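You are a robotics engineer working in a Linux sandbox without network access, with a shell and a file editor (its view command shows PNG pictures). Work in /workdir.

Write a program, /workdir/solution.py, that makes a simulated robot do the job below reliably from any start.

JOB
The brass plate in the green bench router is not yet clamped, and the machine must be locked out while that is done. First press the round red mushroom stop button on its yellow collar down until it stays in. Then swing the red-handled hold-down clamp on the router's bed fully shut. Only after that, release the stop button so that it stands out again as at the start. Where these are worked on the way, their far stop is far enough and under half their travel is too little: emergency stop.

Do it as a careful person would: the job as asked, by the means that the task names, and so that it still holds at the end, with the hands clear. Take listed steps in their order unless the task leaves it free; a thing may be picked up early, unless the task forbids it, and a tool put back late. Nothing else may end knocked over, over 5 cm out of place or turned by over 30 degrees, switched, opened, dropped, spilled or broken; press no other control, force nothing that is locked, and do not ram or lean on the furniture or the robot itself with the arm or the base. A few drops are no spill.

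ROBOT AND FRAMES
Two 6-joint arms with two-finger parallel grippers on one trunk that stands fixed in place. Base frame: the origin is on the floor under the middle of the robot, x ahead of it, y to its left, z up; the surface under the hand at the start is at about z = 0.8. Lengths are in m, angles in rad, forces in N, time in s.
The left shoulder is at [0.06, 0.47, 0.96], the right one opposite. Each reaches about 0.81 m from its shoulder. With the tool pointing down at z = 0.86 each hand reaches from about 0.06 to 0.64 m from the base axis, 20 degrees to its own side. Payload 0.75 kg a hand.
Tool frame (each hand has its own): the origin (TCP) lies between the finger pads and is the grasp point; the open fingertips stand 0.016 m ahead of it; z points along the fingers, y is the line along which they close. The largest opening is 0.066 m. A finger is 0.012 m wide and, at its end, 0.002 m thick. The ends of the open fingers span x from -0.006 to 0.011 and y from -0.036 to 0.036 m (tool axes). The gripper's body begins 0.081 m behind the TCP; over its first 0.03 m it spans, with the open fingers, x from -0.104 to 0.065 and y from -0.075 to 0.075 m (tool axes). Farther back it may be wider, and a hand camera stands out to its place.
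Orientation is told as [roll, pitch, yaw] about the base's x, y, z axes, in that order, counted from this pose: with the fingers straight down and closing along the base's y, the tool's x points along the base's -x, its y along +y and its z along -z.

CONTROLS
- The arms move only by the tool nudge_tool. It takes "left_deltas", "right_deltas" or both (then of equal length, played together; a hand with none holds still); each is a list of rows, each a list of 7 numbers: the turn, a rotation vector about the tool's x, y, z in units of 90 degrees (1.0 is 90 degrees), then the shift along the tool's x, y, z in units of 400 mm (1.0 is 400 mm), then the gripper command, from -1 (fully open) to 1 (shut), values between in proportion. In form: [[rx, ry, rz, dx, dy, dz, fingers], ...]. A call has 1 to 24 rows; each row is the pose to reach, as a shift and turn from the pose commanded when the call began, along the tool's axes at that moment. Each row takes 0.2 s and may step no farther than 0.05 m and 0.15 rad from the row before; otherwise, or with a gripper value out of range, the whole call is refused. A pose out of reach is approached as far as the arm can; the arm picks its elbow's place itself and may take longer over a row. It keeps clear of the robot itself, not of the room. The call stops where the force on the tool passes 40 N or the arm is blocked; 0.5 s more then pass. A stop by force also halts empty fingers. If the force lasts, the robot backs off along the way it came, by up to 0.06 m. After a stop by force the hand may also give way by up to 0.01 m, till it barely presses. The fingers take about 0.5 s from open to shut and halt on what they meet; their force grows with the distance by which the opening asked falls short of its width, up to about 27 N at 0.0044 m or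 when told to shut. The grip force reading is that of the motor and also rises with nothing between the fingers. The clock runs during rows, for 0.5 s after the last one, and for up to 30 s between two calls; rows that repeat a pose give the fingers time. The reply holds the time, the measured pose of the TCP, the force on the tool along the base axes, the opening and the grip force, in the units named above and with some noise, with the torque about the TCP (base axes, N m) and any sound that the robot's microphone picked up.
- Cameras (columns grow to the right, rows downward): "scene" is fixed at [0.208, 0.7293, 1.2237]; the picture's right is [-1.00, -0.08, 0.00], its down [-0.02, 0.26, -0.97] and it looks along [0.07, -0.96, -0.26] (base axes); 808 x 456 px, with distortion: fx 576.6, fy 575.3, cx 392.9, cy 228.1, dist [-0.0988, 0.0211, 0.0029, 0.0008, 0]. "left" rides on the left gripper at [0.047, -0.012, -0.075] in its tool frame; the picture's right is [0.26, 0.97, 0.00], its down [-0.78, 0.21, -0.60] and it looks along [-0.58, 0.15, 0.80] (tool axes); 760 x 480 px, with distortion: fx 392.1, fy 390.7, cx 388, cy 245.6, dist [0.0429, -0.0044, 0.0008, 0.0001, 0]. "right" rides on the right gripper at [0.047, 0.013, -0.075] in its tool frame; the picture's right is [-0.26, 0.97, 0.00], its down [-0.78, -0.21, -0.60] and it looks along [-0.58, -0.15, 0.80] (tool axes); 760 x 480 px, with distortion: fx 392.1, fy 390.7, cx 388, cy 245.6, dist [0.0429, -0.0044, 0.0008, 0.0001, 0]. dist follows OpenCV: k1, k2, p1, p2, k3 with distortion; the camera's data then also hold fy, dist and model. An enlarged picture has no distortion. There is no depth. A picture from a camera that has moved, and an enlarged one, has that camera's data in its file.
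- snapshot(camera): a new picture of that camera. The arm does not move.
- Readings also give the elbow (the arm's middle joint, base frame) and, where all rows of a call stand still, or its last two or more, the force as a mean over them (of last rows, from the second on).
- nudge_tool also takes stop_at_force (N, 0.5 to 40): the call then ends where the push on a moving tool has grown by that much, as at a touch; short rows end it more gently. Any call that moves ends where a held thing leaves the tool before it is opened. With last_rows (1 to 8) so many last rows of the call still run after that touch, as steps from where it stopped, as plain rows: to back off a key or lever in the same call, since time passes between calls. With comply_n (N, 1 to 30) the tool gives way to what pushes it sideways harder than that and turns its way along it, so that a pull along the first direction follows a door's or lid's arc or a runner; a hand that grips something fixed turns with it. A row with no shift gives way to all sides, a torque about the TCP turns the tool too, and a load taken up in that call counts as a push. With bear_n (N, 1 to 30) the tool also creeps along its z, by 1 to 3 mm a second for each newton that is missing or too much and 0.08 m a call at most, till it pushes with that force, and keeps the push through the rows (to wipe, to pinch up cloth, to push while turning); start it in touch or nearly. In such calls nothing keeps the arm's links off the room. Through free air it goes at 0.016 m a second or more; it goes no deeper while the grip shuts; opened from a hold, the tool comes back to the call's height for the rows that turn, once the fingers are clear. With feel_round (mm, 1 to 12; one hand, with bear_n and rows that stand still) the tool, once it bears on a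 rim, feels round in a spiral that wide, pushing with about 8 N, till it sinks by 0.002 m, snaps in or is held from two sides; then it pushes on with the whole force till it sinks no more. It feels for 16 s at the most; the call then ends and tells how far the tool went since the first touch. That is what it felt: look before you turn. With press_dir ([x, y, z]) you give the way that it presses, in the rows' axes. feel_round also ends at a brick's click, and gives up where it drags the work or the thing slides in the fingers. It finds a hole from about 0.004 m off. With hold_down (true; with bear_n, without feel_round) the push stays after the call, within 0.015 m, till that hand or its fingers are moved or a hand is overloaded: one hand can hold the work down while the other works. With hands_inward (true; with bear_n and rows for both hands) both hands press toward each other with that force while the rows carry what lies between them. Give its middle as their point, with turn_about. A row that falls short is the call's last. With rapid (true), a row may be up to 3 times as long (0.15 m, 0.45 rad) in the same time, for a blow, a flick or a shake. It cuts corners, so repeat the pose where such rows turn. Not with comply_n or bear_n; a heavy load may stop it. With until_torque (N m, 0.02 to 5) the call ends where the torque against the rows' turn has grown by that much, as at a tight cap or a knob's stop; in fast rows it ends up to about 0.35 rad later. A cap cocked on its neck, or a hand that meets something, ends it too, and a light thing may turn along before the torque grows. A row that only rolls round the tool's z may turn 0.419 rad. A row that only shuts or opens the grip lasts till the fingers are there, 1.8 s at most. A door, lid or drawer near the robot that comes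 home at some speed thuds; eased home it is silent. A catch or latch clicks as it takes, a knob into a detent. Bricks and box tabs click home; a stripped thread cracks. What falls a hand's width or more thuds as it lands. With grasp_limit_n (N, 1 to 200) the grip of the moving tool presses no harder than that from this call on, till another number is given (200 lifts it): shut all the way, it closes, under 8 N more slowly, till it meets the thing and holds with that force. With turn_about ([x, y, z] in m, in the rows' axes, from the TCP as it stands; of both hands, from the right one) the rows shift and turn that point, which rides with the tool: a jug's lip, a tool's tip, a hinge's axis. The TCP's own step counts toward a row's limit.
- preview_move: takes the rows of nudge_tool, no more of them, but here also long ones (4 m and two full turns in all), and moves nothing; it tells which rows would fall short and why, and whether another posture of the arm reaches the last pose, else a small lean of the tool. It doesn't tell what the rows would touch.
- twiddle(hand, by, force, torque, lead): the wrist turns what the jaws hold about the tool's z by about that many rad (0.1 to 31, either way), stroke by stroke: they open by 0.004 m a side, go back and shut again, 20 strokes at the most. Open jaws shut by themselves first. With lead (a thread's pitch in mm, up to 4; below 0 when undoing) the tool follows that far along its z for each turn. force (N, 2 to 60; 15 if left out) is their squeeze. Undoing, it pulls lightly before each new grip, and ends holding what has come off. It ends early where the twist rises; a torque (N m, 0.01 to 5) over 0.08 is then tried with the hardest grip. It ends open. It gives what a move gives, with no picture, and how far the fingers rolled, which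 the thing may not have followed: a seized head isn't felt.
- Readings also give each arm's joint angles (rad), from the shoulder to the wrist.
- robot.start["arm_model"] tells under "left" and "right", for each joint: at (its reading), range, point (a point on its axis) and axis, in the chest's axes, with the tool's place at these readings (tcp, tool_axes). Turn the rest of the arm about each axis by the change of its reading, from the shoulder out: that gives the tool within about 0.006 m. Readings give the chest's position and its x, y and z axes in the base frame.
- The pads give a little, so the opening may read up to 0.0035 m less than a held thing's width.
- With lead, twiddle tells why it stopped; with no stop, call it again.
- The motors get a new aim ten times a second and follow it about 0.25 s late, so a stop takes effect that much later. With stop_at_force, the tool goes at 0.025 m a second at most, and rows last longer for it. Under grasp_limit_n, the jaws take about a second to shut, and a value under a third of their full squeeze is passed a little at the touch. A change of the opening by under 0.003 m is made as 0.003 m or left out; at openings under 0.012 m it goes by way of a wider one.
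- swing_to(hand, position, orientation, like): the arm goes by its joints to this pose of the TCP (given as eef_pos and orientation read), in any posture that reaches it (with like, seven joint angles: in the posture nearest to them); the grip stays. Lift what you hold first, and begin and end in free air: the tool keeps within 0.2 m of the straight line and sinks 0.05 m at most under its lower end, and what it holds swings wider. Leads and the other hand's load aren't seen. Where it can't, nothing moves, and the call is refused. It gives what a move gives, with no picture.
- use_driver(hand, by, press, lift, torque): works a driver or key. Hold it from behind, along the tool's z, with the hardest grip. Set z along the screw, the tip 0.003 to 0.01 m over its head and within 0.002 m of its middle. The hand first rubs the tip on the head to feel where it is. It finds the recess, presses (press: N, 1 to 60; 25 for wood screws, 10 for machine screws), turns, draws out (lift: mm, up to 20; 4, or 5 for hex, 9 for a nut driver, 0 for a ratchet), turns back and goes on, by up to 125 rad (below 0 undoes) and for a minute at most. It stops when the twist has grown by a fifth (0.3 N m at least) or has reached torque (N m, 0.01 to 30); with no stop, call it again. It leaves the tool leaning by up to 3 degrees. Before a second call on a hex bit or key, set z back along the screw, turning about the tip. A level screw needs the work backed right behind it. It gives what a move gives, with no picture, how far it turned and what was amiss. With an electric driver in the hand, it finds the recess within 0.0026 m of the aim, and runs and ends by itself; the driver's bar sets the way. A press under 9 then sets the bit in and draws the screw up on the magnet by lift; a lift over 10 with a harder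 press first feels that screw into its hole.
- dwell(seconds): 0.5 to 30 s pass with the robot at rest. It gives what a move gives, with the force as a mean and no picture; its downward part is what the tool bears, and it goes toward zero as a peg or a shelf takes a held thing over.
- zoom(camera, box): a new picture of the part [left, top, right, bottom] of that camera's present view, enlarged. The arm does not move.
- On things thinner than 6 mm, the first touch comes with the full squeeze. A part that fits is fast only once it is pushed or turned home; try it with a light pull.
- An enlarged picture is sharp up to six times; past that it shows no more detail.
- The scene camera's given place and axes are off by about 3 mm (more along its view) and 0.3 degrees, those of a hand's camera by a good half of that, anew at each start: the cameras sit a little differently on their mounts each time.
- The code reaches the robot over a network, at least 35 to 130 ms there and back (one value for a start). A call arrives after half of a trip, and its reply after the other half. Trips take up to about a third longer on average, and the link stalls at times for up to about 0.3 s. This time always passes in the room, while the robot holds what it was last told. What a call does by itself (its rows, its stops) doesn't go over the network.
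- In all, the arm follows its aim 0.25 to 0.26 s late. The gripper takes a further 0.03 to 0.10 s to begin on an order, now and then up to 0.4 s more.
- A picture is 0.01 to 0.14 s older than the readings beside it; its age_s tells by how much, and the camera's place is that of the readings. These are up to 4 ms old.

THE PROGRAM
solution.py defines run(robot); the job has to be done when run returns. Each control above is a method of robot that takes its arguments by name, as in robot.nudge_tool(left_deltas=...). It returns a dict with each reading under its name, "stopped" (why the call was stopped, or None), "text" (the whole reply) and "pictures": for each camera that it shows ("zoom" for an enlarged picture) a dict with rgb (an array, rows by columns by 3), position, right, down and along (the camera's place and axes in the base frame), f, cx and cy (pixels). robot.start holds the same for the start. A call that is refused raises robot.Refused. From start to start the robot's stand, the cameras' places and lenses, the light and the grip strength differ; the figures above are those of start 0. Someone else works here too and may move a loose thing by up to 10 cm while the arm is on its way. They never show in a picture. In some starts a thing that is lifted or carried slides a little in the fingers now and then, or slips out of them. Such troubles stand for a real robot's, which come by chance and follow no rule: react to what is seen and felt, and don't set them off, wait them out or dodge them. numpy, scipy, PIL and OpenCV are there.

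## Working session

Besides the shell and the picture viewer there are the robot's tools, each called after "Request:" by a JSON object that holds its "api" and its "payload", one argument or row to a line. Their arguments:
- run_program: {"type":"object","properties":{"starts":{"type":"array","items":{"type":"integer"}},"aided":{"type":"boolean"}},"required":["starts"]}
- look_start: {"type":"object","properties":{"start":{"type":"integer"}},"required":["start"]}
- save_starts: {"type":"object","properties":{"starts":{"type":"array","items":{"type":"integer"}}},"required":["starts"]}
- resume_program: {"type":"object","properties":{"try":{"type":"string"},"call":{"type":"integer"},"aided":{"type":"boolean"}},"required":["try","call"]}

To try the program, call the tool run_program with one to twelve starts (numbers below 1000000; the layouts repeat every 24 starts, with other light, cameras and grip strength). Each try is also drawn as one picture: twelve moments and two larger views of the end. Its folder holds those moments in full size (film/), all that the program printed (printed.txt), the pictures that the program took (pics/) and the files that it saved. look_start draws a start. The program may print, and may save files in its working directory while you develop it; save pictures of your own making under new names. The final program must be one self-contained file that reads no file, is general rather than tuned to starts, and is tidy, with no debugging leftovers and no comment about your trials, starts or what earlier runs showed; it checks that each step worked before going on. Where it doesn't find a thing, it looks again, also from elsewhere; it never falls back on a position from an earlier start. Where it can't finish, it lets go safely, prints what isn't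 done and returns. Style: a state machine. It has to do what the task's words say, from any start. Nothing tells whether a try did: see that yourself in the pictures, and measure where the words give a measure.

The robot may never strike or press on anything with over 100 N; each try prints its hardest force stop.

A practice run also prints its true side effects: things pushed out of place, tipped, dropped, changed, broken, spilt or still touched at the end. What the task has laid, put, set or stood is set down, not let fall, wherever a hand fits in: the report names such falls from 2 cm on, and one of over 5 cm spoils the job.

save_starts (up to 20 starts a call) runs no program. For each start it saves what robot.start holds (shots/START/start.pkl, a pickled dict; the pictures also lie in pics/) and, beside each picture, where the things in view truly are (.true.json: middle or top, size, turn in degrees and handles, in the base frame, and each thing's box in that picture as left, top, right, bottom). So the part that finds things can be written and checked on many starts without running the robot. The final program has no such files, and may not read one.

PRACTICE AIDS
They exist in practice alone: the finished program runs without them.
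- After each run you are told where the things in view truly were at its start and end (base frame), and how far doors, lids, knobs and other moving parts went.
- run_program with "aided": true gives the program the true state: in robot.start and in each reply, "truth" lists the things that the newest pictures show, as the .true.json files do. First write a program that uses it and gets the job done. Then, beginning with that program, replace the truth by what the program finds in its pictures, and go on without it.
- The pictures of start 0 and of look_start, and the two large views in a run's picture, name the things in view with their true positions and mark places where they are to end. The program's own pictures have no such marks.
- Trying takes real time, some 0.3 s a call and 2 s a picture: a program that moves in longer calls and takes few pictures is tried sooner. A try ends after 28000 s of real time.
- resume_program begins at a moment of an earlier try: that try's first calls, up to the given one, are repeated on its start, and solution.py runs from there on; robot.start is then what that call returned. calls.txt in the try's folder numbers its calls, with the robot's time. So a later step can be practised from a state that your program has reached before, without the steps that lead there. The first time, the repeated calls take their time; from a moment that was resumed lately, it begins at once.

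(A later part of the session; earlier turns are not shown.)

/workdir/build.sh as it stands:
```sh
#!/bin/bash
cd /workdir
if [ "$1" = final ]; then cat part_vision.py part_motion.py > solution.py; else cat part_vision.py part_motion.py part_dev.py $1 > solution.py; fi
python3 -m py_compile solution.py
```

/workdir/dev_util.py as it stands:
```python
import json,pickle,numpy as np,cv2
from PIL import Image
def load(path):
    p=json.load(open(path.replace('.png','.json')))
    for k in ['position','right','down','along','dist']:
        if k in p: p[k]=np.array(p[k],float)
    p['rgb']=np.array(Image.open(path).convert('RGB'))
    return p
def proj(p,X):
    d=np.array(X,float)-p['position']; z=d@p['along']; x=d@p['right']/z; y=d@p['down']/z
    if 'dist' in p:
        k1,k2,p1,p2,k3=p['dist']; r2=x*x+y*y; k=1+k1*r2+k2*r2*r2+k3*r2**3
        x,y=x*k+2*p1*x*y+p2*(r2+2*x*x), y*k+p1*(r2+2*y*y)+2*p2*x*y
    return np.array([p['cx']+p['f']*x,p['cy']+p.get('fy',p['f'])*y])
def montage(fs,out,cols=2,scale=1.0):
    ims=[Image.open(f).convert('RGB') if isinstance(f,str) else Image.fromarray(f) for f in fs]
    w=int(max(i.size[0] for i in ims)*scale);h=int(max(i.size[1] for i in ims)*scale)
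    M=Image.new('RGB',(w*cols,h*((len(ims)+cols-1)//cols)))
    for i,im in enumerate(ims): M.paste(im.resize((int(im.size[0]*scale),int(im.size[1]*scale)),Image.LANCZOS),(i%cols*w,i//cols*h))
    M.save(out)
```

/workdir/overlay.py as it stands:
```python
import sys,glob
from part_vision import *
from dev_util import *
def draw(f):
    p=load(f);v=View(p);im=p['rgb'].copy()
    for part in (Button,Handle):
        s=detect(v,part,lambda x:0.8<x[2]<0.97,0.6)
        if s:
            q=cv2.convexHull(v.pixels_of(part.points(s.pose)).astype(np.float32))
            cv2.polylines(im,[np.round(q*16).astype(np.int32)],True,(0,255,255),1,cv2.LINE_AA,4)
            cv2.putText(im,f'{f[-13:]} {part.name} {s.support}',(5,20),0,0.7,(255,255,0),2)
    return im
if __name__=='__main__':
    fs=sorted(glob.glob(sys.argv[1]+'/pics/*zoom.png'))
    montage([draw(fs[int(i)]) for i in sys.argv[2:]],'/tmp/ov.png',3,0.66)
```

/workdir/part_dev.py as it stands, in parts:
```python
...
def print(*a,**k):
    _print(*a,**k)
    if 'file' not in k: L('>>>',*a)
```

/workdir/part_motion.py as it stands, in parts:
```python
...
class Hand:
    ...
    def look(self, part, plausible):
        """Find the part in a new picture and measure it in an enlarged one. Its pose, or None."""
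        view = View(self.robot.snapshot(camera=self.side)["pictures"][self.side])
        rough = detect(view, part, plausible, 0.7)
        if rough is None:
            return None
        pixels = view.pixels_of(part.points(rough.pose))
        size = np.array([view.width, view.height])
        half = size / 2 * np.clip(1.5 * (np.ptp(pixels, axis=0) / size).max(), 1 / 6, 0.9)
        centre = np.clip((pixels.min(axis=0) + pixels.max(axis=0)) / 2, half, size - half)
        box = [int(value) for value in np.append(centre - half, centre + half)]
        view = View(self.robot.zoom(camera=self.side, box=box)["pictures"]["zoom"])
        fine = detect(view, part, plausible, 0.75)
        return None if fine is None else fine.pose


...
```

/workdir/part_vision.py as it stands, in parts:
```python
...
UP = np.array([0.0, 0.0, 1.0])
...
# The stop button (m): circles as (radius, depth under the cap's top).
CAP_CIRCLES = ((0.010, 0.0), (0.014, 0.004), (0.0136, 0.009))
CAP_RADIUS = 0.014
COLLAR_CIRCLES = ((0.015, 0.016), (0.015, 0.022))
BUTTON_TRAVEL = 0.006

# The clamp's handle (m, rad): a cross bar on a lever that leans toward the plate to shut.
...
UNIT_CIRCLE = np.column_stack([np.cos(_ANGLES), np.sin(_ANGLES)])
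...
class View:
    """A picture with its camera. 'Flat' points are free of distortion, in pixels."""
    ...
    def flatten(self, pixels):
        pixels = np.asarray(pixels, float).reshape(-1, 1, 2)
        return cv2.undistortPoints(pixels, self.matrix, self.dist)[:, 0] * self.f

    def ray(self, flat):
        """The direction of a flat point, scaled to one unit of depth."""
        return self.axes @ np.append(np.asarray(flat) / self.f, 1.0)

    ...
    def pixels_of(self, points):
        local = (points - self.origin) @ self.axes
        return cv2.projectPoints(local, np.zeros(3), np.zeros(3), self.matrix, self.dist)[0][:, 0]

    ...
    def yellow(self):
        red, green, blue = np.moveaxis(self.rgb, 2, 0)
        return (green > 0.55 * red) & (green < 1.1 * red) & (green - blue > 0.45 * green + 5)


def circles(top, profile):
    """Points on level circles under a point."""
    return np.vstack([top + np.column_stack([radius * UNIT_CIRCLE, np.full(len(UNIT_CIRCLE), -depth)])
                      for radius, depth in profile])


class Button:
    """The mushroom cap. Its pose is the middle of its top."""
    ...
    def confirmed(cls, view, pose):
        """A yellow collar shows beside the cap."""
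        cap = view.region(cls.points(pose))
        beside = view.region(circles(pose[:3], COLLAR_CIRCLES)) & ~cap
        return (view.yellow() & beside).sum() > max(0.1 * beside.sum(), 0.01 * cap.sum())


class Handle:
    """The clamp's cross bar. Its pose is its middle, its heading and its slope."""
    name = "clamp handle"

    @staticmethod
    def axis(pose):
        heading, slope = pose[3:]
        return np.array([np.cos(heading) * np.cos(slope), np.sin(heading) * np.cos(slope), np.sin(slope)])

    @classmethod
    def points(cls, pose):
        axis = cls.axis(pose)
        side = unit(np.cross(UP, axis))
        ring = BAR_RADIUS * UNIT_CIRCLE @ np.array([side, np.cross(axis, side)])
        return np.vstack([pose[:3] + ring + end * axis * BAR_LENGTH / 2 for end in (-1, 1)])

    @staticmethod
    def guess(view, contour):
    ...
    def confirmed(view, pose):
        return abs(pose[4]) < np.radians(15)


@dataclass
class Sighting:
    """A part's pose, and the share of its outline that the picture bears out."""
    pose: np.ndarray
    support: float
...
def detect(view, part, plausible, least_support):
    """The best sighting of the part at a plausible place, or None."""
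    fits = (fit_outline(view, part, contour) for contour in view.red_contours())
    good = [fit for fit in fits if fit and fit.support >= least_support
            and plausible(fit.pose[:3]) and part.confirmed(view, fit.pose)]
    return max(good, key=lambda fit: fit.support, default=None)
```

View /tmp/ov.png

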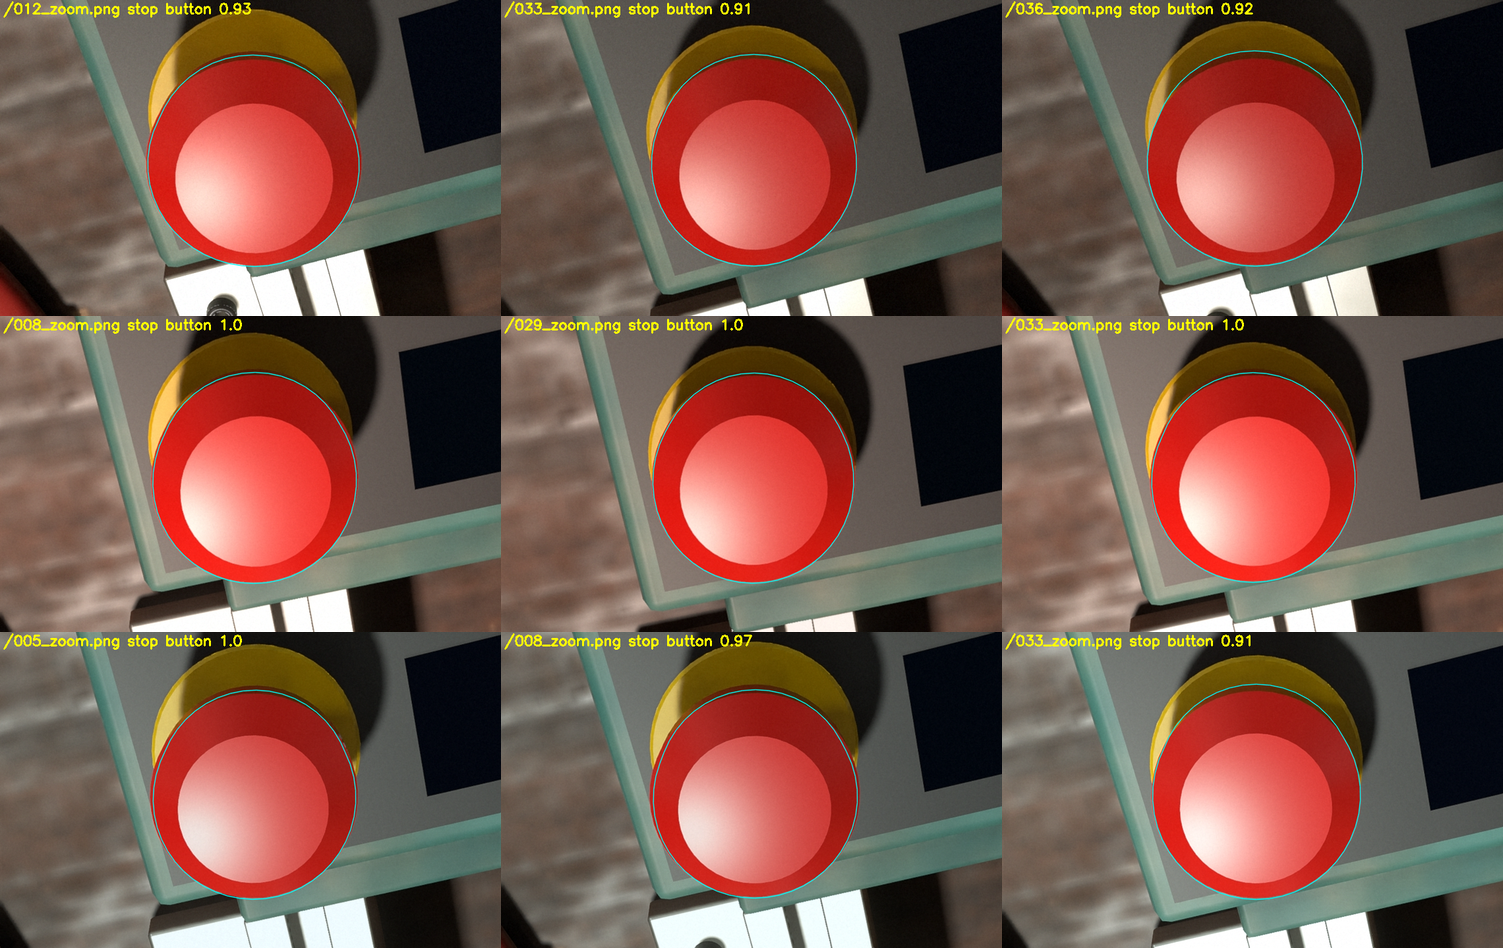

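```bash
cd /workdir && cat > /tmp/o3.py <<'E'
import sys;sys.path.insert(0,'/workdir')
from overlay import *
ims=[]
for f in ('runs/010_start5/pics/012_zoom.png','runs/010_start3/pics/008_zoom.png'):
    im=load(f)['rgb'].astype(float)
    im=(255*(im/255)**0.6).astype(np.uint8)
    ims.append(cv2.resize(im[0:420,190:580],None,fx=2,fy=2,interpolation=cv2.INTER_CUBIC))
montage(ims,'/tmp/ov.png',2,1)
E
python3 /tmp/o3.py; cat shots/5/pics/000_right.true.json | head -c 1500
```

```text
{"time_s": 0.0, "things": [{"name": "emergency stop", "centre": [0.289, -0.171, 0.873], "handles": [[0.289, -0.171, 0.875]], "moves": "slides", "axis": [0.0, 0.0, -1.0], "now": 0.0, "shut_open": [0.0, 0.006], "box": [311, 73, 347, 110]}, {"name": "router hold-down", "centre": [0.42, 0.092, 0.9], "handles": [[0.42, 0.094, 0.904]], "moves": "turns", "axis": [-1.0, 0.0, 0.0], "pivot": [0.42, 0.09, 0.874], "now": 63.0, "shut_open": [0.0, 63.0]}, {"name": "router power switch", "centre": [0.279, 0.15, 0.86], "handles": [[0.279, 0.15, 0.862]], "moves": "turns", "axis": [0.0, 1.0, 0.0], "pivot": [0.28, 0.15, 0.857], "now": -0.0, "shut_open": [0.0, 24.0]}, {"name": "router motor lead", "centre": [0.502, -0.15, 1.079], "corners": [[0.526, -0.158, 1.093], [0.528, -0.134, 1.079], [0.488, -0.139, 1.045], [0.486, -0.154, 1.089]], "top_z": 1.105, "box": [420, 401, 463, 494]}, {"name": "hold-down pad", "centre": [0.42, 0.042, 0.903], "moves": "slides", "axis": [0.0, 0.99, 0.17], "now": -0.0, "shut_open": [0.0, 0.002]}, {"name": "router head", "centre": [0.491, -0.11, 1.005], "moves": "slides", "axis": [0.0, 0.0, -1.0], "now": 0.0, "shut_open": [0.0, 0.038], "box": [430, 311, 517, 421]}, {"name": "hold-down link", "centre": [0.42, 0.071, 0.888], "moves": "turns", "axis": [-1.0, 0.0, 0.0], "pivot": [0.42, 0.083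, 0.893], "now": -99.8, "shut_open": [0.0, -100.0]}, {"name": "hold-down arm", "centre": [0.42, 0.05, 0.887], "moves": "turns", "axis": [-1.0, 0.0, 0.0], "pivot": [0.42, 0.052, 0.874], 
```

View /tmp/ov.png

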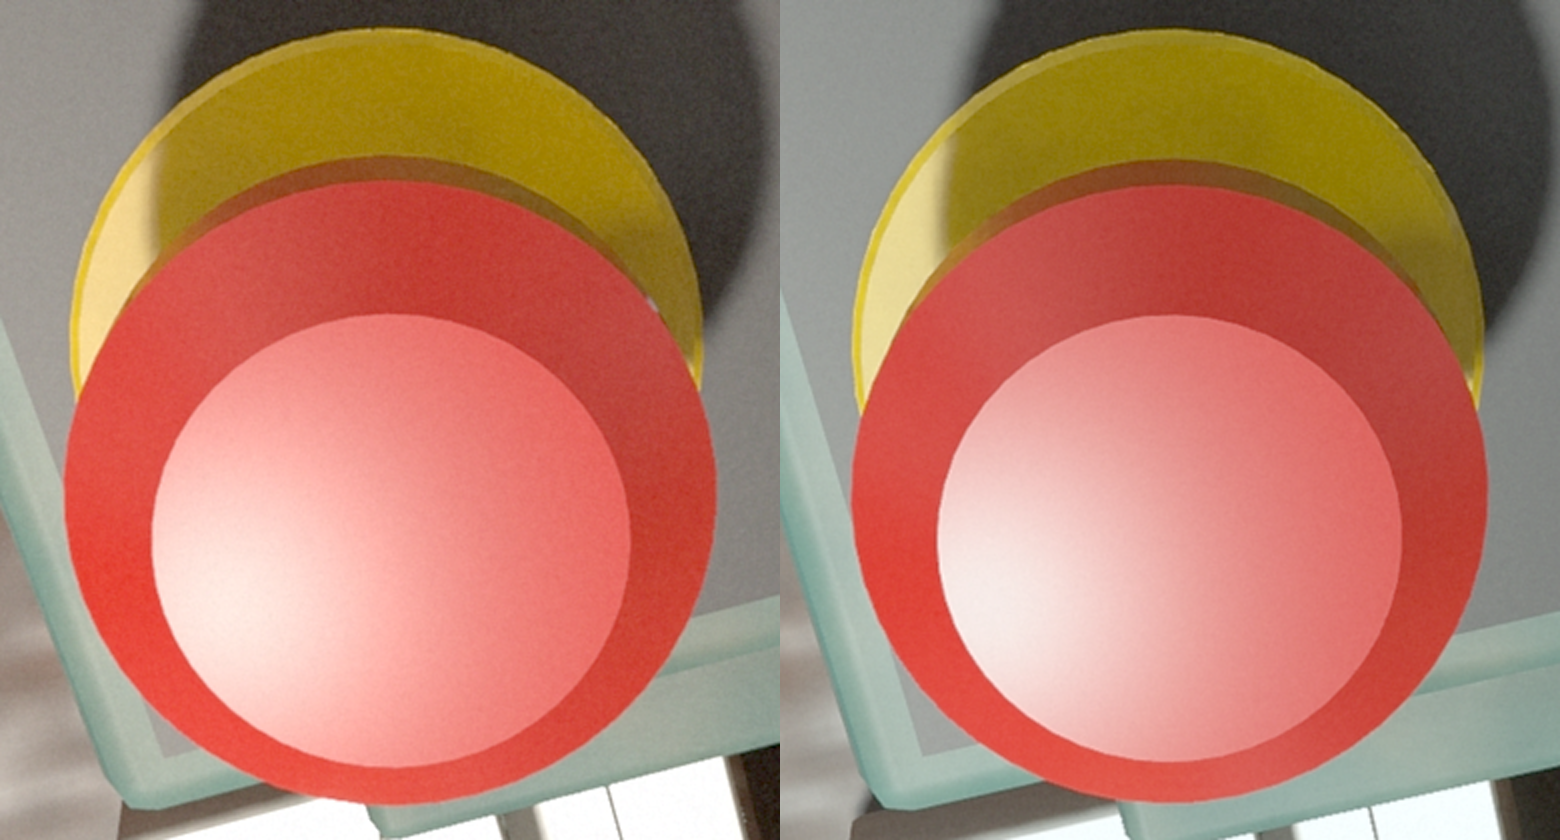

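```bash
cd /workdir && cat > /tmp/r1.py <<'E'
import sys,re;sys.path.insert(0,'/workdir')
from overlay import *
def settle(view,pose):
    spokes=np.column_stack([UNIT_CIRCLE,np.zeros(len(UNIT_CIRCLE))])
    radii=CAP_RADIUS+np.linspace(-0.0012,0.0012,49)
    rim=pose-0.004*UP
    pixels=view.pixels_of((rim+radii[None,:,None]*spokes[:,None]).reshape(-1,3)).reshape(len(spokes),-1,2).astype(np.float32)
    red=cv2.remap(view.rgb[...,0]-view.rgb[...,1],pixels,None,cv2.INTER_LINEAR,borderMode=cv2.BORDER_REPLICATE)
    k=np.argmax(red[:,:-4]-red[:,4:],axis=1)+2
    rays=np.array([view.ray(f) for f in view.flatten(pixels[np.arange(len(k)),k])])
    def misfit(c):
        pts=view.origin+rays*((c[2]-view.origin[2])/rays[:,2:])
        return np.linalg.norm(pts-c,axis=1)-CAP_RADIUS
    r=least_squares(misfit,rim,loss='cauchy',f_scale=1e-4,x_scale=1e-3,gtol=None)
    return r.x+0.004*UP,np.median(abs(r.fun))
for d in sorted(glob.glob('runs/009*')+glob.glob('runs/010*')):
    out=[];o2=[]
    for f in sorted(glob.glob(d+'/pics/*zoom.png')):
        p=load(f)
        if p['position'][1]>0: continue
        v=View(p);s=detect(v,Button,lambda x:0.8<x[2]<0.97,0.75)
        if s is None: out.append('--');continue
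        x,e=settle(v,s.pose)
        out.append(f'{x[2]*1e3-870:.1f}');o2.append(f'{s.pose[2]*1e3-870:.1f}')
    print(d[5:],' '.join(out),'\n      old ',' '.join(o2))
E
python3 /tmp/r1.py
```

```text
009_start0 6.1 5.9 6.6 7.6 1.7 0.8 1.9 1.4 1.1 1.7 7.7 7.2 7.3 
      old  5.0 6.6 7.2 7.7 0.8 1.2 1.9 0.6 1.3 1.9 5.8 5.2 7.6
009_start4 8.6 8.1 8.4 8.7 3.5 2.6 2.9 3.1 2.4 2.6 9.5 8.6 8.6 
      old  6.7 5.8 6.8 8.3 0.8 1.8 2.5 0.3 1.6 2.3 6.3 7.1 8.3
010_start1 7.8 6.4 6.9 7.3 1.5 1.1 1.2 1.6 0.9 1.4 7.5 7.1 7.3 
      old  7.0 6.5 7.1 7.3 -0.2 0.8 1.3 1.1 0.7 1.4 4.9 5.5 7.3
010_start10 3.2 4.6 5.0 5.5 -0.9 -0.8 -0.2 -1.1 -0.9 -0.5 4.7 5.1 5.5 
      old  1.1 2.2 3.8 5.6 -2.4 -3.2 -0.1 -2.0 -0.8 -0.4 2.8 2.7 5.6
010_start2 13.0 6.2 6.3 6.3 1.7 0.4 0.6 1.3 0.5 0.5 7.5 6.6 6.4 
      old  5.9 4.7 4.2 5.4 -1.3 -1.9 -0.7 -1.8 -1.6 -0.9 4.3 4.4 5.4
010_start3 6.4 6.7 7.0 7.2 1.7 1.1 1.3 1.8 1.2 1.4 7.6 7.1 7.2 
      old  4.5 3.2 3.5 7.3 1.8 1.3 1.2 1.8 1.0 1.4 7.7 7.3 7.4
010_start5 11.5 10.3 10.1 10.1 4.1 3.9 4.5 4.3 4.3 4.3 10.4 10.1 10.2 
      old  8.8 8.3 7.8 8.0 3.2 2.2 4.4 2.5 2.4 4.2 8.4 7.7 8.2
010_start6 10.9 9.3 9.2 9.1 4.9 3.7 3.5 4.3 3.5 3.3 10.3 9.2 8.9 
      old  6.4 7.1 7.0 6.5 1.2 1.2 0.8 0.8 0.8 0.7 6.9 6.9 6.7
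010_start7 8.0 9.3 9.5 9.2 4.2 3.4 3.3 4.2 3.5 3.2 10.1 9.5 9.4 
      old  5.8 6.9 7.0 6.4 1.1 1.2 0.8 1.0 1.0 0.7 6.9 7.0 6.7
010_start8 11.3 9.1 9.0 9.4 3.1 3.3 3.5 3.2 3.1 3.3 9.2 9.0 9.6 
      old  10.7 6.4 6.9 6.8 1.1 0.8 3.7 1.3 0.8 3.5 6.4 6.8 9.8
```

```bash
cd /workdir && ls runs/010_start5 runs/010_start5/film; grep -ril "hold-down pad" runs/010_start5 | head; cat runs/010_start5/printed.txt; tail -5 runs/010_start5/calls.txt
```

```text
runs/010_start5:
calls.txt
film
film.png
log.txt
pics
printed.txt
solution.py

runs/010_start5/film:
00_0s.png
01_11s.png
02_22s.png
03_34s.png
04_45s.png
05_55s.png
06_60s.png
07_72s.png
08_83s.png
09_94s.png
10_105s.png
11_112s.png
The stop button is 4.5 mm in.
The clamp's handle is -0.5 degrees short of shut.
The stop button is -0.1 mm in.
Done: the clamp was shut under lock-out, and the stop button is released.
120 108.1 s nudge_tool
121 108.2 s snapshot
122 108.5 s zoom
123 110.0 s nudge_tool
124 112.1 s nudge_tool
```

```bash
cd /workdir && python3 - <<'E'
s=open('part_vision.py').read()
s=s.replace('''CAP_CIRCLES = ((0.010, 0.0), (0.014, 0.004), (0.0136, 0.009))
CAP_RADIUS = 0.014
''','''CAP_RADIUS = 0.014
RIM_DEPTH = 0.004
CAP_CIRCLES = ((0.010, 0.0), (CAP_RADIUS, RIM_DEPTH), (0.0136, 0.009))
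''')
s=s.replace('''        return (view.yellow() & beside).sum() > max(0.1 * beside.sum(), 0.01 * cap.sum())
''','''        return (view.yellow() & beside).sum() > max(0.1 * beside.sum(), 0.01 * cap.sum())

    @staticmethod
    def refine(view, pose):
        """Settle the pose on the cap's rim, which is sharper than the dark wall under it."""
        radii = CAP_RADIUS + np.linspace(-0.0012, 0.0012, 49)
        spokes = view.pixels_of(circles(pose, [(radius, RIM_DEPTH) for radius in radii]))
        spokes = spokes.reshape(len(radii), -1, 2).astype(np.float32)
        red = cv2.remap(view.rgb[..., 0] - view.rgb[..., 1], spokes, None, cv2.INTER_LINEAR,
                        borderMode=cv2.BORDER_REPLICATE)
        steepest = np.argmax(red[:-4] - red[4:], axis=0) + 2
        rays = np.array([view.ray(flat) for flat in view.flatten(spokes[steepest, range(len(steepest))])])

        def misfit(shift_mm):
            middle = pose + shift_mm / 1000 - RIM_DEPTH * UP
            rim = view.origin + rays * (middle[2] - view.origin[2]) / rays[:, 2:]
            return 1000 * (np.linalg.norm(rim - middle, axis=1) - CAP_RADIUS)

        return pose + least_squares(misfit, np.zeros(3), loss="cauchy", f_scale=0.1).x / 1000
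''')
s=s.replace('''        return abs(pose[4]) < np.radians(15)
''','''        return abs(pose[4]) < np.radians(15)

    @staticmethod
    def refine(view, pose):
        """The bar's outline is as sharp as anything on it."""
        return pose
''')
open('part_vision.py','w').write(s)
s=open('part_motion.py').read()
s=s.replace("return None if fine is None else fine.pose","return None if fine is None else part.refine(view, fine.pose)")
open('part_motion.py','w').write(s)
E
cat > /tmp/r1.py <<'E'
import sys,re;sys.path.insert(0,'/workdir')
from overlay import *
for d in sorted(glob.glob('runs/010*')):
    out=[]
    for f in sorted(glob.glob(d+'/pics/*zoom.png')):
        p=load(f)
        if p['position'][1]>0: continue
        v=View(p);s=detect(v,Button,lambda x:0.8<x[2]<0.97,0.75)
        if s is None: out.append('--');continue
        x=Button.refine(v,s.pose)
        out.append(f'{x[2]*1e3-870:.1f}')
    print(d[5:],' '.join(out))
E
python3 /tmp/r1.py; ./build.sh
```

```text
010_start1 7.8 6.4 6.9 7.3 1.5 1.1 1.2 1.6 0.9 1.4 7.5 7.1 7.3
010_start10 3.2 4.6 5.0 5.5 -0.9 -0.8 -0.2 -1.1 -0.9 -0.5 4.7 5.1 5.5
010_start2 13.0 6.2 6.3 6.3 1.7 0.4 0.6 1.3 0.5 0.5 7.5 6.6 6.4
010_start3 6.4 6.7 7.0 7.2 1.7 1.1 1.3 1.8 1.2 1.4 7.6 7.1 7.2
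010_start5 11.5 10.3 10.1 10.1 4.1 3.9 4.5 4.3 4.3 4.3 10.4 10.1 10.2
010_start6 10.9 9.3 9.2 9.1 4.9 3.7 3.5 4.3 3.5 3.3 10.3 9.2 8.9
010_start7 8.0 9.3 9.5 9.2 4.2 3.4 3.3 4.2 3.5 3.2 10.1 9.5 9.4
010_start8 11.3 9.1 9.0 9.4 3.1 3.3 3.5 3.2 3.1 3.3 9.2 9.0 9.6
```

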